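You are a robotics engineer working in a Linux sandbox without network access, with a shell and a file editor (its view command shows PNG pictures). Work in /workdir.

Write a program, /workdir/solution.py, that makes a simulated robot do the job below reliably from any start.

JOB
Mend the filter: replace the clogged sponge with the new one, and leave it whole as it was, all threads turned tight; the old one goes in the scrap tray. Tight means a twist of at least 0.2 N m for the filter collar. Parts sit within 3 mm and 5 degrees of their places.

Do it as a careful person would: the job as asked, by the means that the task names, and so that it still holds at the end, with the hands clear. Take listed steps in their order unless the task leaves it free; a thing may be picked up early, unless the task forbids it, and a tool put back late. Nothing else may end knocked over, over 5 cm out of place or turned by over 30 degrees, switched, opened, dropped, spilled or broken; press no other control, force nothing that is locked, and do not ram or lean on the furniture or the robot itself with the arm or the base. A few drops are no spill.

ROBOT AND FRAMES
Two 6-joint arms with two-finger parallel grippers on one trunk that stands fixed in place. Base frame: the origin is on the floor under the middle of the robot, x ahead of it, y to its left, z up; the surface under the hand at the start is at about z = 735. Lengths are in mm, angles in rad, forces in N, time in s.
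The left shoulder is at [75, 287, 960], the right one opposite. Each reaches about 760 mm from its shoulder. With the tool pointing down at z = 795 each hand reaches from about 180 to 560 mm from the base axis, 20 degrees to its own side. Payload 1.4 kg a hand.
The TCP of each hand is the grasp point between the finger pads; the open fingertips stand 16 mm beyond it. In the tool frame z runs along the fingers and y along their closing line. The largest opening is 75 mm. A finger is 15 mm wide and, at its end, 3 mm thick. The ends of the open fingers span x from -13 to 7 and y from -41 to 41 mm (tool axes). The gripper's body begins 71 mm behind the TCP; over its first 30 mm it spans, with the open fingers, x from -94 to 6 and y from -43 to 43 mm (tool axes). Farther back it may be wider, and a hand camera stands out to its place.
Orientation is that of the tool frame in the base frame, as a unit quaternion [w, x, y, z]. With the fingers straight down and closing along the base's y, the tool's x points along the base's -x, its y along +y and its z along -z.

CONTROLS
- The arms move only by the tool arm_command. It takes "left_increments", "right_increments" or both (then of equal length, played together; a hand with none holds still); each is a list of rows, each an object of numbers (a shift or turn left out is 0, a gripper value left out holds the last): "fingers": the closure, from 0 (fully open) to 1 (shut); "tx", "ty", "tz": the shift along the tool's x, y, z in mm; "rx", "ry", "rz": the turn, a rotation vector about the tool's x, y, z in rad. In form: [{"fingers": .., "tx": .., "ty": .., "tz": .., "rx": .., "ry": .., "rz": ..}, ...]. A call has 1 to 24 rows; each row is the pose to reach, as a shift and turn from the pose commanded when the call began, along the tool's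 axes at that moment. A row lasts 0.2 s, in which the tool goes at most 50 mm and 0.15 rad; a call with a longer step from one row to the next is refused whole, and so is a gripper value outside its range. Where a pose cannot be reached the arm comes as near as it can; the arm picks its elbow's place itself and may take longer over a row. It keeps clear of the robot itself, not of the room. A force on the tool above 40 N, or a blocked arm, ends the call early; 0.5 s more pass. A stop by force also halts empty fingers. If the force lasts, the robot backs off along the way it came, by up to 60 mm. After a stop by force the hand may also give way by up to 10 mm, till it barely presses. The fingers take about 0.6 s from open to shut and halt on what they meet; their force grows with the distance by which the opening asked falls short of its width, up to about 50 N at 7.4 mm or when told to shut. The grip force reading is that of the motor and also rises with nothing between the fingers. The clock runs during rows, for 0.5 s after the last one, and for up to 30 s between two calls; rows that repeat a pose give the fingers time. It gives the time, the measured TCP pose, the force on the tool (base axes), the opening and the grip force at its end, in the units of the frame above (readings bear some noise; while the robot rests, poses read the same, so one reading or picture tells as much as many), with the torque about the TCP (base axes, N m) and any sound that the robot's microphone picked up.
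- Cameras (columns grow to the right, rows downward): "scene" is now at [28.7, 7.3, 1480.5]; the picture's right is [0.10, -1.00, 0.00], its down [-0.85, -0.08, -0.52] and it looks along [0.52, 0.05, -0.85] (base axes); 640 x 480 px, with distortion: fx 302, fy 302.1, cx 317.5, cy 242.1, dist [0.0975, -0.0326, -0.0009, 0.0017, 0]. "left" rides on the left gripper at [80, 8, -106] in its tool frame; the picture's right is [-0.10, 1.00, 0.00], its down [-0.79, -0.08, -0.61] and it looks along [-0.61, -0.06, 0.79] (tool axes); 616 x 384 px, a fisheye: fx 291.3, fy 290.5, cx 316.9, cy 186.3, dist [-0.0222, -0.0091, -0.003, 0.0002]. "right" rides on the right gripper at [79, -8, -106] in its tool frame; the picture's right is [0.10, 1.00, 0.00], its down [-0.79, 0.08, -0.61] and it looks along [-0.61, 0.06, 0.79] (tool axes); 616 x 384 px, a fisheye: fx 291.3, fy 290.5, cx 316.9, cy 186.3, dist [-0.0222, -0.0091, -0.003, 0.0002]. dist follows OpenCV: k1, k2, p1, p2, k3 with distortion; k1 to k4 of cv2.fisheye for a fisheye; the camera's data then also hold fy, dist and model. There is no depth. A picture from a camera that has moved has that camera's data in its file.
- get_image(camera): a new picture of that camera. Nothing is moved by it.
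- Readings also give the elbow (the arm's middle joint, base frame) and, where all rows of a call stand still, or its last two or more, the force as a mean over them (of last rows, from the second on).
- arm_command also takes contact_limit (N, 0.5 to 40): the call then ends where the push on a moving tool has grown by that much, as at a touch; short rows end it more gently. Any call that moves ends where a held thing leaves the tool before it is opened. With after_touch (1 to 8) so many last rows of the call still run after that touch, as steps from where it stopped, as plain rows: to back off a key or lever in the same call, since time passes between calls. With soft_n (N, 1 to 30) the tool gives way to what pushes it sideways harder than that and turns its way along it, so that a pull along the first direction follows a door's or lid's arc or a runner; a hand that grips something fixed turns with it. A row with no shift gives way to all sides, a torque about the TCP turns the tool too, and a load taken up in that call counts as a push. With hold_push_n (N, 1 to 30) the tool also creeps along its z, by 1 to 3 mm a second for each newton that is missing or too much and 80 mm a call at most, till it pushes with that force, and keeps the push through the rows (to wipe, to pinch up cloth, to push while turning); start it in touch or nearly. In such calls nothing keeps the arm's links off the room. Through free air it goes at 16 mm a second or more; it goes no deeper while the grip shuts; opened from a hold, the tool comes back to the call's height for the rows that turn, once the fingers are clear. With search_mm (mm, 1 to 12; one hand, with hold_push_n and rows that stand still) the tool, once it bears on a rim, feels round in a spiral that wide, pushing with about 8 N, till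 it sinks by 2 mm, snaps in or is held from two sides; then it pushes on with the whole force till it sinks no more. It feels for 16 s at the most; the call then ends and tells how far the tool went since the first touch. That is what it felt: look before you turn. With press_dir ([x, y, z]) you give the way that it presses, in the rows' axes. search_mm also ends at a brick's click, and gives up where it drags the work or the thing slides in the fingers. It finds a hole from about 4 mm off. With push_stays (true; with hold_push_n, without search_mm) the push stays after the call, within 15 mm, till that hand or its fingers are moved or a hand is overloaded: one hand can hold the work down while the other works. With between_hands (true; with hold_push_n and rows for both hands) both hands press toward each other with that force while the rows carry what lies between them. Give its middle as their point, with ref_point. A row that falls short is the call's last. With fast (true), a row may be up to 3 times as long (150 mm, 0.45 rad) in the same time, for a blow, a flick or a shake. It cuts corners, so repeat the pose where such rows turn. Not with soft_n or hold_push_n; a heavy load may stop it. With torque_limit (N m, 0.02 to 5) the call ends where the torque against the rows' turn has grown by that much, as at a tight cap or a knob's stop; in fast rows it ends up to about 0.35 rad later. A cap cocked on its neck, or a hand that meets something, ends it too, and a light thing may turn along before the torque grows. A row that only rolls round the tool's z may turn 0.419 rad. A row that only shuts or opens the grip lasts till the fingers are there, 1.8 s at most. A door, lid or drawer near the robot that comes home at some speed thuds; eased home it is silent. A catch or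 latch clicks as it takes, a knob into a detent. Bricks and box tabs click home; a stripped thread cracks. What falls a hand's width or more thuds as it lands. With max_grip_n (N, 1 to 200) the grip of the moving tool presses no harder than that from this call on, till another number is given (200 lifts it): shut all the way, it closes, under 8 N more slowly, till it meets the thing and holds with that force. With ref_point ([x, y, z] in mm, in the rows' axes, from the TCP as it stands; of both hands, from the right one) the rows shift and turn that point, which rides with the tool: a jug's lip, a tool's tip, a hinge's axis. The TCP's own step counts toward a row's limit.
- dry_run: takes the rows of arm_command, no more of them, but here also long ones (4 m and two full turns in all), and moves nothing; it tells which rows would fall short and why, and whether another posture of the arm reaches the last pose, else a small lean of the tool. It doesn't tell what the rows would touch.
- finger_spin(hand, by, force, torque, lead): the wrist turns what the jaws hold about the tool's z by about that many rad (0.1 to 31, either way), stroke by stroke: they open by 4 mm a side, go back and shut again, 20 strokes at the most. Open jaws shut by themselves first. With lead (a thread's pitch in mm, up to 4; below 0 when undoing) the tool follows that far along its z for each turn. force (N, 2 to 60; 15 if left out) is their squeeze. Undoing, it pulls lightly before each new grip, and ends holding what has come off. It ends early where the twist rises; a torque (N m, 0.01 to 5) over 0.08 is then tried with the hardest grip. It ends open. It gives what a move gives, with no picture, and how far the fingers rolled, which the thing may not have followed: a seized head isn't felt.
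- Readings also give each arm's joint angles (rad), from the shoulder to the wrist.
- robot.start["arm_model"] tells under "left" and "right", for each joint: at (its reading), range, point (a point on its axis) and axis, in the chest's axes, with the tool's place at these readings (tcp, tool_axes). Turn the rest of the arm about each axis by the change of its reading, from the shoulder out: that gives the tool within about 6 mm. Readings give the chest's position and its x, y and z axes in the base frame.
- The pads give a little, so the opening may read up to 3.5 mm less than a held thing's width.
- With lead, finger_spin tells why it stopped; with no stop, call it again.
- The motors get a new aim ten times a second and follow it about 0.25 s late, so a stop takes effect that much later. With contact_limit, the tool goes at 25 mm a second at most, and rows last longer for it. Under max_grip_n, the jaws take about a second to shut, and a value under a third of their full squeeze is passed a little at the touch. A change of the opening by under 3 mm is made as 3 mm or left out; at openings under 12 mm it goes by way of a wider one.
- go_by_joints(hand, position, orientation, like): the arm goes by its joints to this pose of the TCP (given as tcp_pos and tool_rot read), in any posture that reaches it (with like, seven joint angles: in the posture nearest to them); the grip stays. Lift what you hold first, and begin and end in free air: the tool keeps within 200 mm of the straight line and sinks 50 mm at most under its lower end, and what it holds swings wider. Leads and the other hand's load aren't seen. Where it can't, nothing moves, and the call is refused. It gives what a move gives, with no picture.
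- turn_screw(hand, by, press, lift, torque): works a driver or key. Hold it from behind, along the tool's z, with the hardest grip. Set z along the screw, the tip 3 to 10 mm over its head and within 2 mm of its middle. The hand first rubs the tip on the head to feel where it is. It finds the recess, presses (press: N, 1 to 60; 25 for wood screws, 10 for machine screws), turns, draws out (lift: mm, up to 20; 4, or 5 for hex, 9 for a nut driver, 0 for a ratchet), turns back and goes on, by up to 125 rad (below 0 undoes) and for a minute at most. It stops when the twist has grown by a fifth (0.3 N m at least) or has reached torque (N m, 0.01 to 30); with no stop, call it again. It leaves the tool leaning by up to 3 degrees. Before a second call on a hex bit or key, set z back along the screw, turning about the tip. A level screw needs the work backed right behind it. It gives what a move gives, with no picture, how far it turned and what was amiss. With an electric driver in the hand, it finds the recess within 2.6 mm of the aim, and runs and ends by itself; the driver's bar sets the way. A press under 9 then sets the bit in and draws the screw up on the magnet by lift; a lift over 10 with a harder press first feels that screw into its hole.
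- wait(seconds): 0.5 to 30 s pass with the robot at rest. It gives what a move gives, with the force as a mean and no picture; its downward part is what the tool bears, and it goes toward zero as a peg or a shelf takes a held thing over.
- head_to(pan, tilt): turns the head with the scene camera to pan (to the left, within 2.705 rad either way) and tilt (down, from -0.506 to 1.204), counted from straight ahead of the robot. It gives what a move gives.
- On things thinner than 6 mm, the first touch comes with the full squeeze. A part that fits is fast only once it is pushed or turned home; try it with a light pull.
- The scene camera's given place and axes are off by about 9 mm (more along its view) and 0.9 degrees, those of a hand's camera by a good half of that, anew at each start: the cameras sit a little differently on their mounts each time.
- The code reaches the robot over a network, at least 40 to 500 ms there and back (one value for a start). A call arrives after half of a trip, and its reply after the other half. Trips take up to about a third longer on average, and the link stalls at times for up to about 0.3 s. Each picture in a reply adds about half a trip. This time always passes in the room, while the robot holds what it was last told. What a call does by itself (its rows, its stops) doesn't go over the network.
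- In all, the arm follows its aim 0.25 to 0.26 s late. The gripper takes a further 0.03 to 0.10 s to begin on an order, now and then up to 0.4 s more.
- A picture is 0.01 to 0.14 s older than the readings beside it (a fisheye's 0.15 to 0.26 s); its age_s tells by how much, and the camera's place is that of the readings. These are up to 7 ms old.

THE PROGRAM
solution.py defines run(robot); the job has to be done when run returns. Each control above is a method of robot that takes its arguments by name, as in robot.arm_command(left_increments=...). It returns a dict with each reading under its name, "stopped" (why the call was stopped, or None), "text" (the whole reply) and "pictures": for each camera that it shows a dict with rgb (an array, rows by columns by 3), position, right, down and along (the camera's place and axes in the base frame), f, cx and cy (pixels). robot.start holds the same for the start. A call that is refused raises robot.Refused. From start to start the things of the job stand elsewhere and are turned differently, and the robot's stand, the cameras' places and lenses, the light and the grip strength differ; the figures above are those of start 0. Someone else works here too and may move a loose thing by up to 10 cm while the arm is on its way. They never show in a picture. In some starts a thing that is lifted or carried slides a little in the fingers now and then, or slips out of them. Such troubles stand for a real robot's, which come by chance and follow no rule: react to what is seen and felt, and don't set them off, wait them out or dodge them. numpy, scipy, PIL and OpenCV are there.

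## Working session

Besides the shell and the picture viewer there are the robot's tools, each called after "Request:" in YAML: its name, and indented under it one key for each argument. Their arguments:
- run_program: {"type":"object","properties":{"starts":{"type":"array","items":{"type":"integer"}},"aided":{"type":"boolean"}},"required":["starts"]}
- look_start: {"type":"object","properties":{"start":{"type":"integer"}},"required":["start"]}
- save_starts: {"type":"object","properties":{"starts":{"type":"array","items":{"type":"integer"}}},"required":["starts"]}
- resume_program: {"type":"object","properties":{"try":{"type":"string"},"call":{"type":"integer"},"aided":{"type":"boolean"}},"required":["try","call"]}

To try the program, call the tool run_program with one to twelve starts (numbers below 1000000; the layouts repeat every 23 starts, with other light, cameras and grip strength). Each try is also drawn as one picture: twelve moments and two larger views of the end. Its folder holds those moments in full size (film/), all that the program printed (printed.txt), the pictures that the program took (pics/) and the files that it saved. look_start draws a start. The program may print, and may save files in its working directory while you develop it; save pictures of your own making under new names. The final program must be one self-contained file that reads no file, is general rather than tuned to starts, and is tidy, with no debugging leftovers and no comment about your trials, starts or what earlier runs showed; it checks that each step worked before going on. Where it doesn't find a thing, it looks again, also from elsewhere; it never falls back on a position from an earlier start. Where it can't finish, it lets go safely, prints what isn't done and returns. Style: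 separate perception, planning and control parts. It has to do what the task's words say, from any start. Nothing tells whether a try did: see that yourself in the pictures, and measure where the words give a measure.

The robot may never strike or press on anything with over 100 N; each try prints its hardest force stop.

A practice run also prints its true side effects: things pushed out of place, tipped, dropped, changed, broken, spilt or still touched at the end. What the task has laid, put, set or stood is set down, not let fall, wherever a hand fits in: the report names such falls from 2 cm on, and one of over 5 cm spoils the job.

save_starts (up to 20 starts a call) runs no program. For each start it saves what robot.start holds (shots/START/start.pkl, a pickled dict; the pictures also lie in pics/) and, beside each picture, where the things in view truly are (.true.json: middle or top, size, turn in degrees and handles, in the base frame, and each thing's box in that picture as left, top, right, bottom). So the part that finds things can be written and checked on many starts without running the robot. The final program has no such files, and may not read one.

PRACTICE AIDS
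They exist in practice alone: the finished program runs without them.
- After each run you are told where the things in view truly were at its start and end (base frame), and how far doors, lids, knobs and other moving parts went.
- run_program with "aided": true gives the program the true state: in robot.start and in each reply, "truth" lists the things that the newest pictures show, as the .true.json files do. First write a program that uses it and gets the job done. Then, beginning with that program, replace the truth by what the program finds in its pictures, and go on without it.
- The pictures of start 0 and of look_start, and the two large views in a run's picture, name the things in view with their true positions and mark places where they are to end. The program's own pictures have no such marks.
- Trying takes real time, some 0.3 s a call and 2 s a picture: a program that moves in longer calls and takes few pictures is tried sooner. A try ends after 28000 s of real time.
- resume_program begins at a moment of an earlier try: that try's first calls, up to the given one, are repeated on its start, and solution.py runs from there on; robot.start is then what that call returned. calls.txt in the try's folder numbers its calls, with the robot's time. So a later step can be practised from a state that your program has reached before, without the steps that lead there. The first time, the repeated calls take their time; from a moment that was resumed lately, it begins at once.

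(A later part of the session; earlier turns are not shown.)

```bash
cd /workdir && cat build.py harness.py ed.py sh.sh lg.py mont.py; ls runs
```

```text
"""build.py final | dev [extra.py ...] [@run:step]"""
import glob,sys,pickle,zlib,base64
src=''.join(open(f).read() for f in sorted(glob.glob('/workdir/src/[a-y]_*.py')))
mode=sys.argv[1] if len(sys.argv)>1 else 'dev'
if mode!='final':
    src+='\n\n'+open('/workdir/harness.py').read()
    for extra in sys.argv[2:]:
        if extra[0]=='@':
            run,step=extra[1:].split(':'); n,blob=pickle.load(open(f'/workdir/runs/{run}/snaps.pkl','rb'))[step]
            src+=f'\nSNAP=({step!r},{n},{base64.b64encode(zlib.compress(blob))!r})\n'; print('resume',run,'call',n)
        else: src+='\n'+open(extra).read()
open('/workdir/solution.py','w').write(src)
print(mode,len(src.split('\n')),'lines')
# ---- dev harness ----
import pickle,sys,time,traceback,os,types,base64,zlib,copy
np.set_printoptions(precision=1,suppress=True,linewidth=220)
_m=types.ModuleType('sol'); sys.modules['sol']=_m
for _k,_v in list(globals().items()):
    if isinstance(_v,type) and _v.__module__==Pose.__module__ and _v is not Pose: _v.__module__='sol'; setattr(_m,_k,_v)
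Pose.__module__='sol'; _m.Pose=Pose
DBG=open(os.environ.get('DBGFILE','dbg.txt'),'w'); LOG=[]; DEPTH=[0]; JOB=[None]; SAVE=[True]; VIS=[]; RESUME=[None]; SNAPS={}; LAST={}
def now(): return JOB[0].link.readings['time'] if JOB[0] else 0
def say(*a): print(f'[{len(LOG)-1} {now():.0f}s]'+' '*DEPTH[0],*a,file=DBG,flush=True)
_call=Link.call
def call(self,control,**k):
    o=_call(self,control,**k)
    for c,p in o.get('pictures',{}).items():
        if SAVE[0] and control=='get_image':
            cv2.imwrite(f'im_{len(LOG):03d}.jpg',np.asarray(p['rgb'])[...,::-1],[cv2.IMWRITE_JPEG_QUALITY,95,cv2.IMWRITE_JPEG_SAMPLING_FACTOR,cv2.IMWRITE_JPEG_SAMPLING_FACTOR_444])
            LAST['pic']=len(LOG)
    LOG.append((control,k,{**o,'pictures':{c:{a:b for a,b in p.items() if a!='rgb'} for c,p in o.get('pictures',{}).items()}}))
    extra=[l for l in o['text'].split('\n') if l and not l.startswith(('left_','right_','time','chest','head pan','taken','left joints','right joints','stops so'))]
    if extra: say('TEXT',extra)
    return o
Link.call=call
def tr(names=('filter foot','lift tube','filter collar','clogged sponge','new sponge')):
    return ' '.join(f"{t['name'].split()[t['name'][0] in 'fls']}{[int(x) for x in t['centre']]}y{t['yaw']:.0f}t{t['tilt']}".replace(' ','') for t in JOB[0].link.readings.get('truth',[]) if t['name'] in names)
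TN={'filter':'filter foot','lift tube':'lift tube','collar':'filter collar','clogged sponge':'clogged sponge','new sponge':'new sponge'}
def fmt(x):
    if isinstance(x,Pose): return f'{x.p}/{np.degrees(x.axis[:2])}'
    if isinstance(x,(Arm,Part,Filter)): return x.name
    if isinstance(x,Body): return f'Body({fmt(x.pose)} m{x.match:.2f} q{x.quality:.2f})'
    if isinstance(x,float): return f'{x:.2f}'
    if isinstance(x,(tuple,)): return '('+', '.join(map(fmt,x))+')'
    if isinstance(x,(View,Box,Scene,list)) or callable(x): return type(x).__name__
    return str(x)
def state(a):
    r=a.link.readings
    return f"{a.name[0]} {a.tool.p} F{np.array(r[a.name+'_wrist_force'])} T{(100*a.torque).round().astype(int)} w{a.opening} g{r[a.name+'_grasp_force']}"
def traced(cls,name,before=True,after=None):
    if not hasattr(cls,name): return
    f=getattr(cls,name)
    def g(self,*a,**k):
        head=name+'('+', '.join(map(fmt,a))+')'
        if before: say(head); DEPTH[0]+=1
        try: out=f(self,*a,**k)
        except Trouble as e:
            if not getattr(e,'said',0): say('TROUBLE in',name,':',e); e.said=1
            raise
        finally:
            if before: DEPTH[0]-=1
        if after: say('=',name if before else head,after(self,out,*a,**k))
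        return out
    g.__name__=name
    setattr(cls,name,g)
def recorded(name,after=None):
    f=globals()[name]
    def g(view,*a,**k):
        if SAVE[0]: args=pickle.dumps((a,k))
        LAST['fit']=None; out=f(view,*a,**k)
        if SAVE[0]: VIS.append(dict(i=LAST['pic'],name=name,pose=view.pose,tool=view.gripper and view.gripper.pose,args=args,out=pickle.dumps(out),last=pickle.dumps(LAST['fit']),truth=JOB[0].link.readings.get('truth')))
        if after: after(out,view,*a,**k)
        return out
    globals()[name]=g
_fit=Body.fit
def fit(self,*a,**k):
    _fit(self,*a,**k); LAST['fit']=self; return self
Body.fit=fit
recorded('find_body',lambda b,*a,**k:LAST.update(body=b or LAST['fit']))
def _lv(h,view,scene,part,*a):
    b=LAST['fit']; say('level',part.name,fmt(h),b and f'm{b.match:.2f} q{b.quality:.2f} {scene.filter.pose.local(b.pose.p)}',tr((TN[part.name],'filter foot')))
recorded('find_level',_lv)
recorded('find_tray',lambda o,*a:say('tray',fmt(o[0]),'%.2f'%o[1],tr(('scrap tray',))))
def _hd(b,view,part,pose,opening):
    f=JOB[0].scene.filter.pose; T={t['name']:np.array(t['centre']) for t in JOB[0].link.readings.get('truth',[]) if 'centre' in t}
    rel=f'rel{pose.apply(UP*part.height/2)-f.p} true{T[TN[part.name]]-T["filter foot"]+(0,0,61)}' if TN[part.name] in T and 'filter foot' in T else ''
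    say('held',part.name,'w',opening,b and f'q{b.quality:.2f} {fmt(pose.inverse()*b.pose)}',rel,tr((TN[part.name],)))
recorded('find_held',_hd)
def after_sight(self,out,arm,thing,*a,**k):
    return f"{'ok' if out else 'MISSED'} {fmt(LAST['body'])} -> {thing.pose.p} sh{arm.shift[:2]} {tr((TN[thing.name],))}"
for n in 'find_filter remove_tube remove_collar scrap_old_sponge fit_new_sponge fit_collar fit_tube check_work withdraw recover retrieve search inspect inspect_tray stand_up take park pull_tube tighten'.split(): traced(Job,n)
traced(Job,'sight',False,after_sight)
traced(Job,'spot',False,lambda s,o,v,t:f'{o} {fmt(LAST.get("body"))} -> {fmt(t.pose)}')
for n in 'press_foot set_down thread_on lift_collar'.split(): traced(Job,n,True,lambda s,o,a,*r,**k:f'{fmt(o) if isinstance(o,(float,bool)) else ""} {state(a)} {tr()}')
traced(Job,'clasp',False,lambda s,o,a,*r,**k:state(a))
traced(Arm,'bear',False,lambda s,o,*r,**k:state(s)+' '+tr(('filter foot','filter collar','lift tube')))
traced(Arm,'settle',False,lambda s,o,p,*r,**k:'err %s %.3f'%(s.tool.p-p.p,s.tool.gap(p)[1]))
for n in ('tug','strokes','transfer','erection'): traced(Planner,n,False,lambda s,o,*r,**k:fmt(o))
_play=Link.play
def play(self,plans,*a,**k):
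    _play(self,plans,*a,**k)
    if len(plans)>1: say('two',*[state(arm) for arm in plans],tr(('filter foot','lift tube')))
Link.play=play
_attempt=Job.attempt
def attempt(self,step):
    if RESUME[0]:
        if step.__name__!=RESUME[0]: return None
        RESUME[0]=None
    if SAVE[0]:
        link=self.link; keep=link.robot,link.readings,[a.finger_shots for a in self.arms]
        link.robot=None; link.readings={k:v for k,v in link.readings.items() if k!='pictures'}
        for a in self.arms: a.finger_shots=[None]*3
        SNAPS[step.__name__]=(len(LOG)-1,pickle.dumps(self)); link.robot,link.readings=keep[:2]
        for a,f in zip(self.arms,keep[2]): a.finger_shots=f
    return _attempt(self,step)
Job.attempt=attempt
SNAP=None
def run(robot):
    LOG.append(('start',{},robot.start))
    try:
        if SNAP:
            RESUME[0],n,blob=SNAP; JOB[0]=pickle.loads(zlib.decompress(base64.b64decode(blob))); JOB[0].link.robot=robot; LOG.extend([LOG[0]]*n)
        else: JOB[0]=Job(Link(robot))
        JOB[0].run()
        if 'truth' in robot.start: JOB[0].link.picture('scene'); say('END',tr())
    except BaseException:
        say(traceback.format_exc()); raise
    finally:
        if SAVE[0]: pickle.dump(LOG,open('log.pkl','wb')); pickle.dump(VIS,open('vis.pkl','wb')); pickle.dump(SNAPS,open('snaps.pkl','wb'))
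def sub(f,a,b,n=1):
    p='/workdir/src/'+f if '/' not in f else f
    s=open(p).read(); assert s.count(a)>=1,(f,a[:60]); assert n==0 or s.count(a)==n,(f,a[:60],s.count(a))
    open(p,'w').write(s.replace(a,b))
def cut(f,a,z,b):
    p='/workdir/src/'+f if '/' not in f else f
    s=open(p).read(); i=s.index(a); j=s.index(z,i+1) if z else len(s)
    open(p,'w').write(s[:i]+b+s[j:])
#!/bin/bash
# usage: sh.sh run from to [pattern]
awk -F'[][ ]' -v a=$2 -v b=$3 '($2>=a && $2<=b) || !/^\[/' runs/$1/dbg.txt | grep -E "${4:-.}" | sed -E 's/ off\[[^]]*\]//; s/ +/ /g; s/\[ /[/g; s/, False, View|, True, View//; s/ tray\[.*//' | cut -c1-${W:-210}
import sys,pickle,numpy as np
np.set_printoptions(precision=1,suppress=True,linewidth=220)
d,a,b,h=sys.argv[1],int(sys.argv[2]),int(sys.argv[3]),sys.argv[4]; names=sys.argv[5:]
L=pickle.load(open(f'runs/{d}/log.pkl','rb'))
for i in range(a,min(b+1,len(L))):
    n,k,o=L[i]
    t=' '.join(f"{t['name']}{[round(x) for x in t['centre']]}y{t['yaw']:.0f}t{t['tilt']}" for t in o.get('truth',[]) if any(m in t['name'] for m in names) and 'centre' in t)
    kk={x:(len(v) if isinstance(v,list) and x.endswith('ments') else v) for x,v in k.items()}
    rows=k.get(h+'_increments'); f=rows[-1].get('fingers') if rows else None
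    if 'time' in o: print(i,n[:3],kk,'f',f,f"t{o['time']:.1f}",np.array(o[h+'_tcp_pos']),'w',o[h+'_grip_width'],'g',o[h+'_grasp_force'],'F',np.array(o[h+'_wrist_force']),'T',(100*np.array(o[h+'_ft_torque'])).round(),o['stopped'] or '',t)
    else: print(i,n,kk,t)
import sys
from PIL import Image, ImageDraw
def mont(files,out='tmp/m.png',cols=3,scale=1.0,crop=None,rot=False):
    ims=[]
    for f in files:
        im=Image.open(f).convert('RGB') if isinstance(f,str) else Image.fromarray(f)
        if crop: im=im.crop(crop)
        if rot: im=im.rotate(180)
        im=im.resize((int(im.width*scale),int(im.height*scale)),Image.LANCZOS)
        if isinstance(f,str): ImageDraw.Draw(im).text((3,3),f.split('/')[-1],fill=(255,255,0))
        ims.append(im)
    w=max(i.width for i in ims);h=max(i.height for i in ims)
    W=Image.new('RGB',(w*min(cols,len(ims)),h*((len(ims)+cols-1)//cols)))
    for i,im in enumerate(ims): W.paste(im,(w*(i%cols),h*(i//cols)))
    W.save(out)
if __name__=='__main__':
    mont(sys.argv[3:],cols=int(sys.argv[1]),scale=float(sys.argv[2]))
002_start1
004_start0
005_start0
005_start19
006_start0
006_start11
007_start0
007_start12
007_start19
008_start0
008_start12
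008_start19
009_start0
010_start0
011_start0
012_start0
013_start0
014_start0
015_start0
016_start0
016_start1
016_start10
016_start11
016_start2
016_start3
016_start4
016_start5
016_start6
016_start7
016_start8
016_start9
017_start13
017_start14
017_start15
017_start17
017_start18
017_start20
017_start21
017_start22
018_start0
018_start2
018_start3
018_start4
019_start0
019_start1
019_start11
019_start18
019_start2
019_start6
020_start0
```

```bash
cd /workdir && cat mock.py; cat py; nproc; free -g
```

```text
"""Offline logic test: ideal arms, perception replaced by truth."""
import glob,os,sys,pickle,json,time
s=int(sys.argv[1]); opts=sys.argv[2:]
os.environ['DBGFILE']=f'/workdir/tmp/mock{s}.txt'
for f in sorted(glob.glob('/workdir/src/[a-y]_*.py')): exec(compile(open(f).read(),f,'exec'))
st=pickle.load(open(f'/workdir/shots/{s}/start.pkl','rb')); T={}
for c in ['scene','left','right']:
    for t in json.load(open(f'/workdir/shots/{s}/pics/000_{c}.true.json'))['things']: T[t['name']]=t
t=T['airlift scrap']; Rb=turn(UP*np.radians(t['yaw']+90)); W=Scene()
W.place_board(Pose(np.r_[t['top'][:2],744]-Rb@(-50,180,0),Rb)); W.place_tray(W.board*Pose((-50,180,0)))
W.filter.pose=Pose(np.r_[T['filter foot']['centre'][:2],744])
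W.new_sponge.pose=Pose(np.r_[T['new sponge']['centre'][:2] if 'new sponge' in T else (169,-448),744])
rng=np.random.default_rng(s+len(opts))
def twin(shape):
    if shape[0][3]=='dark': return W.filter
    return next(p for p in W.parts if p.shape[0][3]==shape[0][3])
def truepose(b): return b.pose if b is W.filter else W.pose_of(b)
class View:
    def __init__(self,p,pose=None,gripper=None): self.pose=pose or Pose(p['position']); self.gripper=gripper
def find_board(v): return W.board
def find_tray(v,sc,pts): return W.tray.pose.raised(-11),1.0
def calibrate_mount(n,s): return n,1.0
def seen(shape):
    b=Body(shape,truepose(twin(shape))); b.quality=b.match=0.8; b.seen_height=10; return b
def find_body(v,shape,poses,shifts,others,*a,**k):
    b=seen(shape); return b if norm(b.middle-poses[0].apply(UP*b.height/2))<np.abs(shifts).max()*1.3+8 else None
def find_anywhere(v,sc,thing): return None if twin(thing.shape) in W.filter.levels else seen(thing.shape)
def find_level(v,sc,part,lo,hi):
    h=W.filter.levels.get(twin(part.shape)); return h if h is not None and lo-2<h<hi+2 else None
def find_held(v,part,pose,w): return seen(part.shape)
Handler.still_holds=lambda s,a,v=None: R.held[a.name] is not None
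def _mfit(self,*a,**k):
    b=seen(self.shape); self.pose,self.quality=b.pose,0.8; return self
Body.fit=_mfit
DEAD_BAND=DEAD_BAND*0.05
PLAN=[0]; _st=Arm.straining
PUSH={}
def straining(self,f,q):
    if not PLAN[0]: PUSH[self.name]=f[2]
    return _st(self,f,q)*(1 if PLAN[0] else 0)
Arm.straining=straining
_tug=Planner.tug
def tug(self,*a):
    PLAN[0]=1
    try: return _tug(self,*a)
    finally: PLAN[0]=0
Planner.tug=tug
class Robot:
    class Refused(Exception): pass
    def __init__(self):
        self.start=st; chest=Pose(st["chest position"], np.array(st["chest axes"]).T); self.t=0; self.worst=(99,None); self.drops=[o[5:] for o in opts if o.startswith('drop:')]
        self.K={h:Kinematics(st['arm_model'][h],chest) for h in ('left','right')}; self.q={h:K.home.copy() for h,K in self.K.items()}
        self.w={h:75.0 for h in self.K}; self.held={h:None for h in self.K}; self.minq3=9; self.cmd={h:K.forward(self.q[h]) for h,K in self.K.items()}
    def reply(self,text='',stopped=None):
        o={'time':self.t,'text':text,'stopped':stopped,'pictures':{}}
        for h,K in self.K.items():
            t=K.forward(self.q[h]); x,y,z,w=Rotation.from_matrix(t.R).as_quat(); q=np.zeros(7); q[K.used]=self.q[h]
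            o.update({h+'_tcp_pos':t.p,h+'_tool_rot':[w,x,y,z],h+'_joint angles':q,h+'_grip_width':self.w[h],h+'_wrist_force':[0,0,0],h+'_ft_torque':[0,0,0],h+'_grasp_force':0})
        return o
    def get_image(self,camera): self.t+=0.3; return {**self.reply(),'pictures':{camera:st['pictures'][camera]}}
    def wait(self,seconds): self.t+=seconds; return self.reply()
    def head_to(self,**k): return self.reply()
    def arm_command(self,**k):
        text=''; stopped=None; both='left_increments' in k and 'right_increments' in k
        for h,K in self.K.items():
            rows=k.get(h+'_increments')
            if not rows: continue
            assert len(rows)<=24
            o=self.cmd[h]; last=o; lastp=K.forward(self.q[h]); o2='left' if h=='right' else 'right'
            for i,r in enumerate(rows):
                p=o*Pose([r['tx'],r['ty'],r['tz']],turn([r['rx'],r['ry'],r['rz']])); d,a=last.gap(p); assert d<=50 and a<=0.15,(d,a)
                last=self.cmd[h]=p
                held=self.held[h]
                if held and held[0] not in W.filter.levels:
                    pp=p*held[1]; part=held[0]; on=norm(level(pp.p-W.filter.pose.p))<5
                    floor=744+((99 if part is W.collar else 120 if part is W.tube else 40) if on else 4 if W.tray.distance(pp.p[None]*(1,1,0)+UP*750)[0]<0 else 0)
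                    if pp.axis[2]>0.9 and pp.p[2]<floor:
                        p=p.shifted(UP*(floor-pp.p[2]))
                        if on and part is not W.new_sponge and part is not W.old_sponge: W.filter.add(part,floor-744)
                q,miss=K.inverse(p,self.q[h]); q=np.clip(q,*K.limits.T); miss=K.forward(q).gap(p)[0]
                self.q[h]=q; self.minq3=min(self.minq3,q[2])
                if held:
                    part=held[0]
                    if part is W.collar and part in W.filter.levels:
                        lv=W.filter.levels[part]; dy=rotvec(p.R@lastp.R.T)[2]
                        if lv>=99 and (p*held[1]).p[2]>744+103: W.filter.remove(part)
                        else: W.filter.add(part,float(np.clip(lv+dy*3/6.283,90,99)))
                        if lv<=90 and dy<-0.01 and 'torque_limit' in k: stopped='the torque passed its limit'; break
                    elif part in W.filter.levels and part is not W.tube and (p*held[1]).p[2]>744+45: W.filter.remove(part)
                    if part not in W.filter.levels: part.pose=p*held[1]
                    if part not in W.filter.levels and self.drops and self.drops[0] in part.name and norm(level(part.pose.p-W.filter.pose.p))>100 and part.pose.p[2]>790:
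                        self.drops.pop(0); part.pose=part.resting_poses(part.pose.p)[rng.integers(1,9)]; self.held[h]=None; self.w[h]=0.; stopped='the held thing left the tool'; break
                lastp=p
                sp=K.spheres(q,self.w[h]); near=[b for b in [W.filter]+list(W.parts) if truepose(b) is not None and b.shape and Body(b.shape,truepose(b)).distance(p.p[None])[0]<14]
                for name,g in [(getattr(b,'name',type(b).__name__+str(b.half) if isinstance(b,Box) else ''),(b.distance(sp[:,:3])-sp[:,3]).min()) for b in W.solids(*near,*([held[0]] if held else []))]+[('arm',sphere_gaps(sp,self.K[o2].spheres(self.q[o2],self.w[o2])).min())]:
                    if g<self.worst[0] and self.t>1: self.worst=(round(g),name,h,len(LOG))
                if miss>2: text+=f'approached as far as the arm can: row {i+1} (miss {miss:.0f} q {q})'; break
            self.t+=0.2*len(rows)/(2 if both else 1)+0.7
            f=rows[-1].get('fingers'); t=K.forward(self.q[h])
            if f is not None and not stopped:
                w=75*(1-f)
                if w<1 or (k.get('max_grip_n',200)<20):
                    for b in W.parts[::-1]:
                        pp=W.pose_of(b); l=pp.local(t.p)
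                        if norm(l[:2])<9 and 0<l[2]<b.height+9 and self.w[h]>b.grip_width: w=b.grip_width; self.held[h]=(b,t.inverse()*pp); break
                    if self.held[h]: w=self.held[h][0].grip_width
                elif self.held[h] and w>self.w[h]:
                    b=self.held[h][0]; self.held[h]=None
                    if b not in W.filter.levels:
                        if norm(level(b.pose.p-W.filter.pose.p))<5: W.filter.add(b,b.seat)
                        else: b.pose=Pose(level(b.pose.p)+UP*744)
                self.w[h]=w
            if self.held[h] and self.held[h][0] is W.tube and W.tube in W.filter.levels and (both or PUSH.get(h,0)<-19):
                self.q[h]=K.inverse(t.shifted(UP*(45 if both else 108-W.filter.levels[W.tube])),self.q[h])[0]; text+='heard: pop' if both else 'heard: click'
                if both: W.filter.remove(W.tube); W.tube.pose=K.forward(self.q[h])*self.held[h][1]
                else: W.filter.add(W.tube,108.)
        PUSH.clear()
        if stopped: self.cmd={h:K.forward(self.q[h]) for h,K in self.K.items()}
        return self.reply(text,stopped)
exec(open('/workdir/harness.py').read()); SAVE[0]=False
os.chdir('/workdir/tmp'); t0=time.time(); R=Robot(); run(R)
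txt=open(os.environ['DBGFILE']).read()
print(s,'sim %.0fs cpu %.0fs'%(R.t,time.time()-t0),'calls',len(LOG),'troubles',txt.count('recover()'),'worst',R.worst,'q3 %.2f'%R.minq3,{p.name:h for p,h in W.filter.levels.items()},'tray',W.tray.pose.local(W.old_sponge.pose.p)[:2] if W.old_sponge.pose else None)
#!/bin/bash
cd /workdir; OMP_NUM_THREADS=1 OPENBLAS_NUM_THREADS=1 PYTHONPATH=/workdir:$PYTHONPATH exec python3 "$@"
2
               total        used        free      shared  buff/cache   available
Mem:               3           0           3           0           0           3
Swap:              0           0           0
```

View /workdir/start0/pics/000_scene.png

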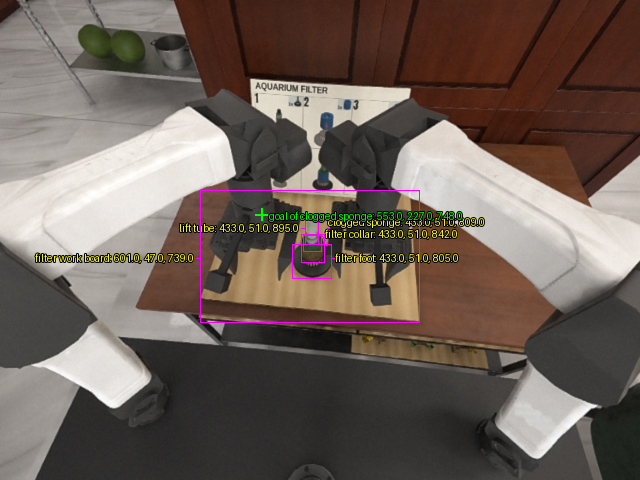

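```bash
cd /workdir && cat x1.py; tail -n 60 runs/020_start0/dbg.txt | cut -c1-230
```

```text
def scrap_old_sponge(self):
    scene=self.scene; sponge=scene.old_sponge
    arm,grip=self.planner.transfer(sponge, scene.tray, (0.25, 0.4))
    self.inspect(arm,scene.filter)
    def log(tag): say(tag,'lvl %.1f'%(arm.tool.p[2]-744-36),state(arm),tr(('filter foot','clogged sponge')))
    for w,f in ((53.5,2.),(0,2.),(0,4.),(55,1.),(0,1.)):
        say('=====',w,f)
        frame=cheapest(self.planner.stations(arm, scene.pose_of(sponge), grip, 75, 94, (scene.filter,)),'')
        frame=self.reach_for(arm,sponge,frame,grip,75.)
        arm.set_fingers(w,f); log('clasp'); self.link.call('wait',seconds=1.0); log('wait')
        t0=arm.tool
        for h in (15,35,55,70,88):
            arm.move(t0.shifted(UP*h),5.); log('up')
        self.link.call('wait',seconds=2.0); log('wait'); arm.view()
        for h in (70,55,35,15,0):
            arm.move(t0.shifted(UP*h),4.); log('down')
        arm.set_fingers(75.); log('open')
        arm.move(t0.shifted(UP*50),12.); self.resight(arm,scene.filter,24.,True)
    raise SystemExit
scrap_old_sponge.__name__='scrap_old_sponge'
Job.scrap_old_sponge=scrap_old_sponge
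def _run(self):
    try: self.attempt(self.scrap_old_sponge)
    except SystemExit: pass
Job.run=_run
[168 349s] ===== 0 4.0
[170 351s] = sight(left, filter, 24.00, False, View) ok Body([413.9  63.4 744.8]/[-0.3  0.3] m0.84 q0.81) -> [413.7  63.6 744.6] sh[ 6.  17.6] foot[428,50,805]y-42t0
[173 358s] = settle([413.7  63.6 820.6]/[11.8 -7.9], 1.50) err [1.1 0.3 0.8] 0.006
[174 358s] = sight(left, filter, 6.00) ok Body([413.   63.3 743.3]/[0.  0.1] m0.79 q0.77) -> [412.9  63.5 743.5] sh[ 6.  17.6] foot[428,50,805]y-42t0
[175 360s] = settle([412.9  63.5 819.5]/[11.8 -7.9], 1.50) err [-0.1 -0.6  1.3] 0.003
[176 360s] = sight(left, filter, 6.00) ok Body([413.2  63.3 743.5]/[-0.1  0. ] m0.78 q0.79) -> [412.9  63.3 743.6] sh[ 6.  17.6] foot[428,50,805]y-42t0
[177 363s] clasp lvl 40.9 l [412.8  63.2 820.9] F[-0.9  0.5  1.1] T[ 2 13 -4] w50.6 g7.5 foot[428,50,805]y-42t0 clogged[427,50,809]y-48t0
[178 364s] wait lvl 40.9 l [412.8  63.2 820.9] F[-0.2  1.1  2.5] T[-5 10 -1] w50.6 g7.7 foot[428,50,805]y-42t0 clogged[427,50,809]y-48t0
[179 366s] up lvl 48.2 l [411.9  64.1 828.2] F[-2.   1.3 -4.2] T[-16  -5   0] w50.6 g8.5 foot[426,51,805]y-42t0 clogged[426,51,815]y-48t0
[180 369s] up lvl 62.2 l [410.3  65.6 842.2] F[ 0.4 -0.1 -3.5] T[-7  3  3] w50.8 g5.3 foot[424,52,805]y-42t0 clogged[424,52,828]y-48t1
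[181 372s] up lvl 81.5 l [410.3  65.7 861.5] F[ 3.5 -2.6 -2.8] T[-2  6  2] w50.8 g4.8 foot[424,52,805]y-42t0 clogged[424,52,847]y-48t1
[182 374s] up lvl 102.1 l [411.6  65.1 882.1] F[ 3.  -1.6 -1.9] T[ 2  1 -1] w50.1 g2.0 foot[424,53,805]y-42t0 clogged[425,52,868]y-48t1
[183 377s] up lvl 122.0 l [413.6  63.4 902. ] F[ 4.2 -1.7 -0.7] T[3 1 2] w44.2 g4.9 foot[423,53,805]y-43t0 clogged[427,51,886]y-48t1
[184 380s] wait lvl 122.1 l [413.5  63.4 902.1] F[ 4.4 -3.1 -0.2] T[7 0 0] w43.7 g3.0 foot[423,53,805]y-43t0 clogged[427,51,886]y-48t1
[186 381s] down lvl 110.3 l [415.2  62.8 890.3] F[ 2.1 -1.7 -0.3] T[ 3  2 -1] w44.6 g7.0 foot[423,53,805]y-43t0 clogged[428,50,876]y-48t7
[187 383s] down lvl 103.3 l [418.   60.5 883.3] F[ 1.4 -0.6  3.6] T[ 4  0 -1] w48.8 g7.4 foot[423,53,805]y-43t0 clogged[430,48,872]y-48t17
[188 386s] down lvl 94.0 l [417.4  60.3 874. ] F[ 0.3 -0.2  9.4] T[16  9 -2] w54.5 g4.2 foot[424,53,805]y-43t0 clogged[429,49,864]y-49t18
[189 390s] down lvl 53.8 l [413.7  63.3 833.8] F[-2.2  0.7  0.4] T[ 2 -2  3] w50.8 g5.8 foot[424,53,805]y-43t0 clogged[423,53,812]y-48t1
[190 392s] down lvl 49.8 l [414.3  63.2 829.8] F[-3.7  1.7  5.6] T[-3 -4  1] w50.8 g6.5 foot[424,52,805]y-43t0 clogged[424,52,809]y-48t0
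[191 393s] open lvl 46.3 l [414.9  62.8 826.3] F[0.6 0.  2.1] T[7 4 1] w75.0 g0.0 foot[424,52,805]y-43t0 clogged[424,52,809]y-48t0
[193 395s] = sight(left, filter, 24.00, True, View) ok Body([409.7  65.8 744.6]/[-0.   0.1] m0.84 q0.82) -> [409.6  65.9 744.5] sh[ 6.  17.6] foot[424,52,805]y-43t0
[193 395s] ===== 55 1.0
[195 397s] = sight(left, filter, 24.00, False, View) ok Body([409.6  65.7 744.8]/[-0.   0.1] m0.84 q0.80) -> [409.6  65.9 744.7] sh[ 6.1 17.7] foot[424,52,805]y-43t0
[198 404s] = settle([409.6  65.9 820.7]/[11.8 -7.9], 1.50) err [-0.6  0.9 -0.3] 0.006
[199 404s] = sight(left, filter, 6.00) ok Body([408.6  66.3 743.4]/[ 0.3 -0.3] m0.76 q0.77) -> [409.   65.8 743.5] sh[ 6.1 17.7] foot[424,52,805]y-43t0
[200 406s] clasp lvl 40.5 l [409.2  66.5 820.5] F[-0.7  1.3  1.2] T[-3 10 -2] w54.1 g0.8 foot[424,52,805]y-43t0 clogged[424,53,809]y-48t0
[201 408s] wait lvl 40.4 l [409.2  66.4 820.4] F[-0.8  2.   0.9] T[-5  4 -4] w54.1 g1.5 foot[424,52,805]y-43t0 clogged[424,53,809]y-48t0
[202 410s] up lvl 48.4 l [408.9  66.9 828.4] F[ 0.6 -0.7 -0.9] T[ 0  0 -1] w54.1 g0.9 foot[424,52,805]y-43t0 clogged[423,53,815]y-48t0
[203 412s] up lvl 67.1 l [408.6  66.9 847.1] F[ 1.1 -0.1 -1.2] T[-1 -3 -6] w54.1 g0.7 foot[424,52,805]y-43t0 clogged[423,53,833]y-48t0
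[204 414s] up lvl 89.1 l [410.3  66.  869.1] F[ 3.7 -1.6 -1.4] T[-3 -3  3] w54.1 g1.2 foot[424,52,805]y-43t0 clogged[425,52,854]y-48t0
[205 417s] up lvl 102.4 l [408.4  66.9 882.4] F[ 3.6 -0.9 -1.1] T[-4  3  1] w54.1 g0.1 foot[424,52,805]y-43t0 clogged[423,53,867]y-48t1
[206 419s] up lvl 122.0 l [409.8  66.2 902. ] F[ 1.1 -1.1 -1.2] T[-2 -3  1] w54.1 g0.4 foot[424,52,805]y-43t0 clogged[424,52,887]y-48t0
[207 422s] wait lvl 122.1 l [409.9  66.1 902.1] F[ 2.6 -1.4 -0.7] T[0 0 1] w54.1 g0.4 foot[424,52,805]y-43t0 clogged[424,52,887]y-48t0
[209 423s] down lvl 108.1 l [410.1  65.8 888.1] F[ 2.3 -1.5  0.8] T[3 3 2] w54.1 g0.8 foot[424,52,805]y-43t0 clogged[424,52,874]y-48t1
[210 425s] down lvl 97.3 l [410.   65.6 877.3] F[ 0.4  1.1 -0.2] T[2 3 1] w53.8 g0.7 foot[424,52,805]y-43t0 clogged[424,52,863]y-48t0
[211 428s] down lvl 76.2 l [410.2  65.4 856.2] F[ 1.2 -1.4  0.9] T[ 2  7 -1] w54.1 g1.1 foot[424,52,805]y-43t0 clogged[425,52,842]y-48t1
[212 430s] down lvl 56.5 l [410.1  66.2 836.5] F[ 1.3 -0.5  1.3] T[6 6 8] w54.1 g0.7 foot[424,52,805]y-43t0 clogged[424,52,821]y-48t2
[213 432s] down lvl 43.7 l [409.9  65.3 823.7] F[-2.4  1.3  0.9] T[ 2  6 -4] w54.5 g2.6 foot[424,52,805]y-43t0 clogged[424,52,809]y-48t0
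[214 434s] open lvl 43.7 l [409.9  65.3 823.7] F[-2.3  1.9  1.1] T[ 1 -4 -1] w75.0 g0.0 foot[424,52,805]y-43t0 clogged[424,52,809]y-48t0
[216 436s] = sight(left, filter, 24.00, True, View) ok Body([409.7  66.2 744.4]/[ 0.3 -0.2] m0.82 q0.79) -> [410.1  65.8 744.4] sh[ 6.1 17.7] foot[424,52,805]y-43t0
[216 436s] ===== 0 1.0
[218 437s] = sight(left, filter, 24.00, False, View) ok Body([410.5  65.9 743.6]/[0.  0.1] m0.82 q0.81) -> [410.1  65.8 743.7] sh[ 5.7 17.6] foot[424,52,805]y-43t0
[220 442s] = settle([410.1  65.8 819.7]/[11.8 -7.9], 1.50) err [-0.  -0.2 -1.1] 0.002
[221 442s] = sight(left, filter, 6.00) ok Body([410.4  64.  743. ]/[-0.7  0.6] m0.77 q0.73) -> [409.1  65.1 743.2] sh[ 5.7 17.6] foot[424,52,805]y-43t0
[222 445s] clasp lvl 38.7 l [409.5  66.3 818.7] F[-1.2  0.5  0.7] T[ 4  4 -1] w54.1 g1.2 foot[424,52,805]y-43t0 clogged[424,53,809]y-48t0
[223 446s] wait lvl 38.7 l [409.5  66.3 818.7] F[0.1 1.  1.2] T[ 4  4 -3] w54.1 g0.8 foot[424,52,805]y-43t0 clogged[424,53,809]y-48t0
[224 449s] up lvl 46.9 l [409.9  66.  826.9] F[ 2.3 -1.7 -1.6] T[ 1 -2 -2] w51.1 g4.9 foot[424,53,805]y-43t0 clogged[424,53,811]y-47t0
[225 451s] up lvl 62.7 l [408.2  67.  842.7] F[ 3.5 -1.2 -2. ] T[0 0 2] w51.1 g4.2 foot[422,54,805]y-42t0 clogged[422,54,827]y-47t0
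[226 454s] up lvl 83.6 l [407.6  67.6 863.6] F[ 1.5 -0.7 -1.6] T[-3  1  1] w50.8 g3.6 foot[421,54,805]y-42t0 clogged[421,54,847]y-47t0
[227 457s] up lvl 102.1 l [408.9  66.7 882.1] F[-0.6 -0.1 -3.1] T[-5 -3  0] w52.4 g0.7 foot[421,54,805]y-42t0 clogged[422,53,866]y-47t0
[228 459s] up lvl 121.3 l [409.8  66.1 901.3] F[ 1.9 -1.3 -1.1] T[ 0  0 -3] w47.6 g2.9 foot[421,54,805]y-42t0 clogged[423,53,883]y-49t3
[229 462s] wait lvl 121.5 l [409.9  66.1 901.5] F[ 1.  -2.1 -1.3] T[-1 -1  2] w47.4 g1.4 foot[421,54,805]y-42t0 clogged[423,53,883]y-49t3
[231 464s] down lvl 108.8 l [409.6  66.  888.8] F[ 1.9 -0.7  0. ] T[2 6 0] w49.2 g4.9 foot[421,54,805]y-42t0 clogged[423,53,871]y-49t3
[232 466s] down lvl 98.8 l [409.8  65.5 878.8] F[ 0.8 -0.4  2. ] T[11  8  0] w49.2 g2.5 foot[421,54,805]y-42t0 clogged[423,53,863]y-49t6
[233 469s] down lvl 80.6 l [410.1  65.4 860.6] F[-0.5  0.2  1.8] T[ 3  1 -2] w51.3 g2.9 foot[422,54,805]y-42t0 clogged[423,53,848]y-50t4
[234 471s] down lvl 63.1 l [410.5  65.6 843.1] F[0.6 0.6 3.8] T[ 5  5 -1] w52.0 g5.0 foot[422,53,805]y-42t0 clogged[423,53,833]y-49t3
[235 474s] down lvl 39.7 l [409.4  66.3 819.7] F[ 0.8 -0.5  1. ] T[ 9  7 -2] w51.3 g1.3 foot[422,53,805]y-42t0 clogged[422,54,809]y-49t0
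[236 475s] open lvl 39.7 l [409.5  66.4 819.7] F[ 0.6 -0.5  0.7] T[ 6  7 -3] w75.0 g0.0 foot[422,53,805]y-42t0 clogged[422,54,809]y-49t0
[238 477s] = sight(left, filter, 24.00, True, View) ok Body([407.7  67.6 744.9]/[-0.4  0.3] m0.82 q0.83) -> [406.6  68.3 744.7] sh[ 5.7 17.6] foot[422,53,805]y-42t0
[239 477s] END foot[422,53,805]y-42t0 new[517,-157,769]y90t0 collar[341,-64,752]y-55t0 tube[397,206,786]y-36t0 clogged[422,54,809]y-49t0
```

```bash
cd /workdir && grep -E "^\[[0-9]+ [0-9]+s\] (find_filter|remove_tube|remove_collar|scrap_old|fit_|withdraw)|TROUBLE" runs/019_start*/dbg.txt | cut -c1-170 | head -70
```

```text
runs/019_start0/dbg.txt:[0 0s] find_filter()
runs/019_start0/dbg.txt:[5 13s] remove_tube()
runs/019_start0/dbg.txt:[44 96s] remove_collar()
runs/019_start0/dbg.txt:[119 261s] scrap_old_sponge()
runs/019_start0/dbg.txt:[131 288s]   TROUBLE in take : stopped in row 16 (left hand): the held thing left the tool; the commanded pose is now the measured one
runs/019_start0/dbg.txt:[136 293s] scrap_old_sponge()
runs/019_start0/dbg.txt:[148 319s]   TROUBLE in take : stopped in row 17 (left hand): the held thing left the tool; the commanded pose is now the measured one
runs/019_start0/dbg.txt:[151 322s] scrap_old_sponge()
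runs/019_start0/dbg.txt:[157 333s]   TROUBLE in set_down : stopped in row 6 (left hand): the held thing left the tool; the commanded pose is now the measured one
runs/019_start0/dbg.txt:[160 337s] scrap_old_sponge()
runs/019_start0/dbg.txt:[170 354s] fit_new_sponge()
runs/019_start0/dbg.txt:[181 382s]   TROUBLE in clasp : stopped in row 2 (right hand): the held thing left the tool; the commanded pose is now the measured one
runs/019_start0/dbg.txt:[184 388s] fit_new_sponge()
runs/019_start0/dbg.txt:[199 416s]   TROUBLE in take : stopped in row 1 (right hand): the held thing left the tool; the commanded pose is now the measured one
runs/019_start0/dbg.txt:[202 420s] fit_new_sponge()
runs/019_start0/dbg.txt:[226 459s]  TROUBLE in fit_new_sponge : the new sponge doesn't go down the post
runs/019_start0/dbg.txt:[229 463s]  TROUBLE in recover : stopped in row 12 (right hand): the held thing left the tool; the commanded pose is now the measured one
runs/019_start0/dbg.txt:[232 466s] fit_new_sponge()
runs/019_start0/dbg.txt:[252 494s]  TROUBLE in fit_new_sponge : the new sponge doesn't go down the post
runs/019_start0/dbg.txt:[252 494s] withdraw()
runs/019_start0/dbg.txt:[252 494s]   TROUBLE in park : there is no room for the new sponge
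runs/019_start0/dbg.txt:[255 500s]  TROUBLE in recover : stopped in row 11 (right hand): the held thing left the tool; the commanded pose is now the measured one
runs/019_start0/dbg.txt:[258 502s] withdraw()
runs/019_start0/dbg.txt:[258 502s]   TROUBLE in park : there is no room for the new sponge
runs/019_start0/dbg.txt:[261 505s] withdraw()
runs/019_start0/dbg.txt:[261 505s]   TROUBLE in park : there is no room for the new sponge
runs/019_start0/dbg.txt:[264 508s] withdraw()
runs/019_start0/dbg.txt:[264 508s]   TROUBLE in park : there is no room for the new sponge
runs/019_start1/dbg.txt:[0 0s] find_filter()
runs/019_start1/dbg.txt:[5 12s] remove_tube()
runs/019_start1/dbg.txt:[5 12s]   TROUBLE in tug : the two hands can't both get at the filter
runs/019_start1/dbg.txt:[5 12s] remove_tube()
runs/019_start1/dbg.txt:[5 12s]   TROUBLE in tug : the two hands can't both get at the filter
runs/019_start1/dbg.txt:[5 12s] remove_tube()
runs/019_start1/dbg.txt:[5 12s]   TROUBLE in tug : the two hands can't both get at the filter
runs/019_start1/dbg.txt:[5 12s] remove_tube()
runs/019_start1/dbg.txt:[5 12s]   TROUBLE in tug : the two hands can't both get at the filter
runs/019_start1/dbg.txt:[5 12s] remove_tube()
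runs/019_start1/dbg.txt:[5 12s]   TROUBLE in tug : the two hands can't both get at the filter
runs/019_start1/dbg.txt:[5 12s] withdraw()
runs/019_start11/dbg.txt:[0 0s] find_filter()
runs/019_start11/dbg.txt:[5 12s] remove_tube()
runs/019_start11/dbg.txt:[48 104s] remove_collar()
runs/019_start11/dbg.txt:[133 294s] scrap_old_sponge()
runs/019_start11/dbg.txt:[152 331s]   TROUBLE in inspect_tray : stopped in row 1 (left hand): the held thing left the tool; the commanded pose is now the measured one
runs/019_start11/dbg.txt:[159 342s] scrap_old_sponge()
runs/019_start11/dbg.txt:[161 349s]   TROUBLE in erection : no hand can stand the clogged sponge up
runs/019_start11/dbg.txt:[162 351s] scrap_old_sponge()
runs/019_start11/dbg.txt:[164 354s]   TROUBLE in erection : no hand can stand the clogged sponge up
runs/019_start11/dbg.txt:[165 356s] scrap_old_sponge()
runs/019_start11/dbg.txt:[167 359s]   TROUBLE in erection : no hand can stand the clogged sponge up
runs/019_start11/dbg.txt:[168 361s] scrap_old_sponge()
runs/019_start11/dbg.txt:[170 364s]   TROUBLE in erection : no hand can stand the clogged sponge up
runs/019_start11/dbg.txt:[170 364s] withdraw()
runs/019_start18/dbg.txt:[0 0s] find_filter()
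runs/019_start18/dbg.txt:[5 12s] remove_tube()
runs/019_start18/dbg.txt:[47 113s] remove_collar()
runs/019_start18/dbg.txt:[126 308s] scrap_old_sponge()
runs/019_start18/dbg.txt:[139 340s]   TROUBLE in inspect_tray : stopped in row 4 (left hand): the held thing left the tool; the commanded pose is now the measured one
runs/019_start18/dbg.txt:[144 347s] scrap_old_sponge()
runs/019_start18/dbg.txt:[172 404s] fit_new_sponge()
runs/019_start18/dbg.txt:[187 438s]   TROUBLE in take : stopped in row 1 (left hand): the held thing left the tool; the commanded pose is now the measured one
runs/019_start18/dbg.txt:[190 443s] fit_new_sponge()
runs/019_start18/dbg.txt:[216 492s]  TROUBLE in fit_new_sponge : the new sponge doesn't go down the post
runs/019_start18/dbg.txt:[219 498s]  TROUBLE in recover : stopped in row 11 (left hand): the held thing left the tool; the commanded pose is now the measured one
runs/019_start18/dbg.txt:[224 506s] fit_new_sponge()
runs/019_start18/dbg.txt:[242 556s]   TROUBLE in inspect : the new sponge can't be made out
runs/019_start18/dbg.txt:[243 558s] fit_new_sponge()
runs/019_start18/dbg.txt:[257 596s]   TROUBLE in inspect : the new sponge can't be made out
runs/019_start18/dbg.txt:[257 596s] withdraw()
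```

```bash
cd /workdir && cat dev.py | head -50; grep -h "left the tool" runs/01[6-9]*/dbg.txt | grep TROUBLE | cut -c1-90 | sort | uniq -c | sort -rn | head -20; ./sh.sh 019_start11 140 162 | head -40
```

```text
import glob,pickle,json,sys
import numpy as np
from PIL import Image, ImageDraw
from mont import mont
np.set_printoptions(precision=2,suppress=True,linewidth=200)
for f in sorted(glob.glob('/workdir/src/[a-y]_*.py')): exec(compile(open(f).read(),f,'exec'))
def draw(view,bodies,s=3,box=None,extra=(),gam=0.75,rot=False,size=None):
    px=[view.project(b.pose.apply(b.outline(view,[o for o in bodies if o is not b])[0])) for b in bodies]+[np.atleast_2d(e) for e in extra]
    A=np.vstack(px) if px else np.zeros((0,2))
    if box is None:
        if len(A)==0: box=(0,0,view.width,view.height)
        else:
            c=(A.min(0)+A.max(0))/2; h=(A.max(0)-A.min(0)).max()/2+12; box=tuple(int(v) for v in np.r_[c-h,c+h])
    if size: s=size/(box[2]-box[0])
    im=Image.fromarray((255*(view.rgb/255)**gam).astype('uint8')).crop(box); im=im.resize((int(im.width*s),int(im.height*s)),Image.BICUBIC)
    d=ImageDraw.Draw(im)
    for P,c in zip(px,['red','yellow','cyan','magenta']*5):
        for u,v in (P-box[:2]+0.5)*s: d.rectangle([u-.5,v-.5,u+.5,v+.5],fill=c)
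    return np.array(im.rotate(180) if rot else im)
def loadlog(d): return pickle.load(open(d+'/log.pkl','rb'))
def pics(log,cam=None):
    last={}
    for i,(n,k,o) in enumerate(log):
        last.update(o)
        for c,p in o.get('pictures',{}).items():
            if cam is None or c in cam: yield i,c,p,dict(last)
def truth(o): return {t['name']:t for t in o.get('truth',[])}
def shot(s):
    d=pickle.load(open(f'shots/{s}/start.pkl','rb')); T={}
    for c in ['scene','left','right']:
        for t in json.load(open(f'shots/{s}/pics/000_{c}.true.json'))['things']: T[t['name']]=t
    return d,T
def toolpose(o,h):
    q=o[h+'_tool_rot']; return Pose(o[h+'_tcp_pos'],Rotation.from_quat([*q[1:],q[0]]).as_matrix())
def nominal(h):
    s=1 if h=='left' else -1
    R=np.array([[-0.0976*s,0.9952,0],[-0.7873,-0.0772*s,-0.6117],[-0.6088,-0.0597*s,0.7911]]).T
    return Pose([79.5,8*s,-105.9],Rotation.from_matrix(R).as_matrix())
def campose(p): return Pose(p['position'],Rotation.from_matrix(np.column_stack([p['right'],p['down'],p['along']])).as_matrix())
      1 [255 500s]  TROUBLE in recover : stopped in row 11 (right hand): the held thing left the t
      1 [229 463s]  TROUBLE in recover : stopped in row 12 (right hand): the held thing left the t
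      1 [219 498s]  TROUBLE in recover : stopped in row 11 (left hand): the held thing left the to
      1 [199 430s]   TROUBLE in take : stopped in row 15 (left hand): the held thing left the tool
      1 [199 416s]   TROUBLE in take : stopped in row 1 (right hand): the held thing left the tool
      1 [193 389s]  TROUBLE in recover : stopped in row 10 (right hand): the held thing left the t
      1 [187 438s]   TROUBLE in take : stopped in row 1 (left hand): the held thing left the tool;
      1 [181 382s]   TROUBLE in clasp : stopped in row 2 (right hand): the held thing left the too
      1 [170 368s]   TROUBLE in take : stopped in row 15 (left hand): the held thing left the tool
      1 [170 355s]   TROUBLE in take : stopped in row 1 (right hand): the held thing left the tool
      1 [157 333s]   TROUBLE in set_down : stopped in row 6 (left hand): the held thing left the t
      1 [152 331s]   TROUBLE in inspect_tray : stopped in row 1 (left hand): the held thing left t
      1 [148 319s]   TROUBLE in take : stopped in row 17 (left hand): the held thing left the tool
      1 [147 318s]   TROUBLE in take : stopped in row 16 (left hand): the held thing left the tool
      1 [141 306s]   TROUBLE in take : stopped in row 14 (left hand): the held thing left the tool
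      1 [139 340s]   TROUBLE in inspect_tray : stopped in row 4 (left hand): the held thing left t
      1 [131 288s]   TROUBLE in take : stopped in row 16 (left hand): the held thing left the tool
[143 316s] = settle([455.2 39.8 821.6]/[35.9 -23.7], 1.50) err [2.9 -3.9 9.4] 0.027
[144 316s] = sight(left, filter, 6.00) ok Body([453.9 37.6 745. ]/[-0.4 -0.1] m0.79 q0.74) -> [453.4 37.3 744.8] sh[-2.9 4.5] foot[469,41,805]y-162t0
[147 323s] = settle([453.4 37.3 820.8]/[35.9 -23.7], 1.50) err [3.3 -5.4 7.3] 0.028
[148 323s] = sight(left, filter, 6.00) ok Body([453.5 38.2 744.9]/[-0.2 -0.2] m0.80 q0.73) -> [453.3 37.9 744.7] sh[-2.9 4.5] foot[469,41,805]y-162t0
[149 325s] = clasp(left, clogged sponge) l [457.8 32.9 828.2] F[-2.3 0.6 0.2] T[-5 -3 5] w50.5 g9.5
[151 329s] held clogged sponge w 48.3 q0.71 [-4.7 0.1 -2. ]/[7.7 -0.6] rel[1.7 -1.9 158. ] true[11. -7. 155.] clogged[466,39,899]y-164t7
[151 329s] inspect_tray(left)
[152 331s] TEXT ['stopped in row 1 (left hand): the held thing left the tool; the commanded pose is now the measured one']
[152 331s] TROUBLE in inspect_tray : stopped in row 1 (left hand): the held thing left the tool; the commanded pose is now the measured one
[152 331s] recover()
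[155 334s] retrieve(clogged sponge)
[155 334s] inspect(left, filter)
[157 338s] = sight(left, filter, 135.00) ok Body([439.7 46.9 742.3]/[-0.2 0. ] m0.84 q0.86) -> [440.1 46.3 742.8] sh[-2.9 4.5] foot[455,46,805]y-163t0
[157 338s] level clogged sponge None m0.24 q0.24 [2.2 -0.5 118. ] foot[455,46,805]y-163t0 clogged[578,-3,773]y-109t90
[157 338s] search(clogged sponge)
[159 342s] = spot(View, clogged sponge) True Body([588.6 -15.3 773. ]/[-53.7 20. ] m0.69 q0.83) -> [588.3 -15.3 773.4]/[-53.7 20. ]
[159 342s] scrap_old_sponge()
[159 342s] inspect(left, clogged sponge)
[161 349s] = sight(left, clogged sponge, 135.00) ok Body([588.9 -9.4 770. ]/[-54.1 18.9] m0.79 q0.86) -> [588.9 -9.4 770. ] sh[-2.9 4.5] clogged[578,-3,773]y-109t90
[161 349s] stand_up(clogged sponge)
[161 349s] TROUBLE in erection : no hand can stand the clogged sponge up
[161 349s] recover()
[162 351s] scrap_old_sponge()
[162 351s] inspect(left, clogged sponge)
```

```bash
cd /workdir && for r in 017_start13 017_start14 017_start15 017_start17 017_start18 018_start2 018_start3 019_start6 019_start11; do echo $r; grep -E " two " runs/$r/dbg.txt | sed -E 's/ +/ /g' | cut -c1-200; grep -E "heard" runs/$r/dbg.txt | cut -c1-150; done | head -70
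```

```text
017_start13
017_start14
017_start15
017_start17
017_start18
018_start2
[28 63s] two right [330.7 -69.6 926.5] lead[ 2 -53 -41 2 10 2] F[ -2.9 -1.4 -14.5] T[ 1 -23 4] w21.0 g54.5
[28 63s] two left [277.4 -65.5 772.6] lead[ -2 84 47 -6 -132 29] F[ 0.3 1.2 17.5] T[-7 -6 -2] w0.0 g36.9
[29 65s] two right [329.8 -69.5 927. ] lead[ -1 -54 -38 -4 8 -1] F[ -0.4 -0.5 -15.8] T[ -3 -12 -1] w21.0 g54.0
[29 65s] two left [277.6 -65.5 772.6] lead[ -3 84 45 -3 -135 30] F[ 0.1 2.1 16.8] T[ -3 -13 -2] w0.0 g37.2
[30 68s] two right [342.6 -61.9 964.6] lead[ 0 11 23 -14 -3 -1] F[-0.2 0.1 1.1] T[-2 5 2] w20.5 g54.4
[30 68s] two left [277.8 -65.5 772.4] lead[ -2 84 44 -2 -133 32] F[-1.6 4.3 16.9] T[-15 -9 -1] w0.0 g37.5
[30 68s]   TEXT ['heard: pop']
018_start3
[28 67s] two right [ 338.8 -111.7 926.2] lead[ 1 -54 -43 10 10 -1] F[ -1.8 1.1 -14.2] T[-22 -7 -1] w20.6 g54.9
[28 67s] two left [299.1 -64.1 770.4] lead[ -2 87 46 74 -132 39] F[-0.3 -1. 16.5] T[-3 -5 -2] w0.0 g42.0
[29 69s] two right [ 347.3 -106.3 965.3] lead[ 2 20 11 -12 9 0] F[-1.1 0. 1.4] T[-2 8 -3] w20.6 g54.9
[29 69s] two left [299.4 -63.9 770.1] lead[ -2 87 45 75 -132 38] F[-1.3 -1.4 17.9] T[-16 -11 -1] w0.0 g42.4
[29 69s]   TEXT ['heard: pop']
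019_start6
[28 61s] two l [242. 162.6 924.6] F[ 1. 0.3 -15.3] T[21 6 -3] w20.5 g49.9 r [269.4 110.7 770.6] F[ 0.3 -0.1 16.2] T[8 4 6] w0.0 g38.4 foot[244,166,805]y-63t0 tube[245,165,895]y-63t0
[29 64s] two l [242.4 162.6 924.9] F[ 0.5 -1.3 -15.1] T[20 7 -7] w20.5 g50.1 r [269.8 110.6 770.4] F[-1.9 -1.2 15.7] T[4 1 0] w0.0 g38.7 foot[244,166,806]y-63t1 tube[245,165,895]y-63t1
[30 66s] two l [251.5 152.9 953. ] F[ 0.1 -0.4 2.2] T[ 4 7 -4] w20.2 g50.2 r [269.8 110.8 770.3] F[ 0.6 -0.8 15.7] T[10 4 6] w0.0 g38.3 foot[244,166,805]y-63t0 tube[256,153,924]y-62t4
[30 66s]   TEXT ['heard: pop']
019_start11
[33 76s] two l [446.8 44. 930. ] F[ 5.4 -3.3 -9.1] T[12 -3 0] w21.3 g56.0 r [409. -0.2 770.1] F[ 0.7 1.2 16.9] T[ 1 -5 -3] w0.0 g37.9 foot[462,46,805]y-170t0 tube[461,46,895]y-170t0
[34 79s] two l [446.8 44. 930. ] F[ -5.5 3.8 -17.3] T[ 14 -21 -1] w21.3 g55.5 r [409. -0.2 769.9] F[-2.1 -1.9 17.6] T[ 6 -8 -3] w0.0 g38.4 foot[462,46,806]y-171t1 tube[461,45,895]y-170t1
[35 83s] two l [472.5 27.9 998.6] F[-0.8 0.2 1.5] T[ -3 -10 1] w21.3 g56.8 r [408.9 0.9 769.9] F[ 2.6 0.1 17.7] T[ -2 -15 -4] w0.0 g38.4 foot[463,47,805]y-171t0 tube[492,27,968]y-170t11
[35 83s]   TEXT ['heard: pop']
```

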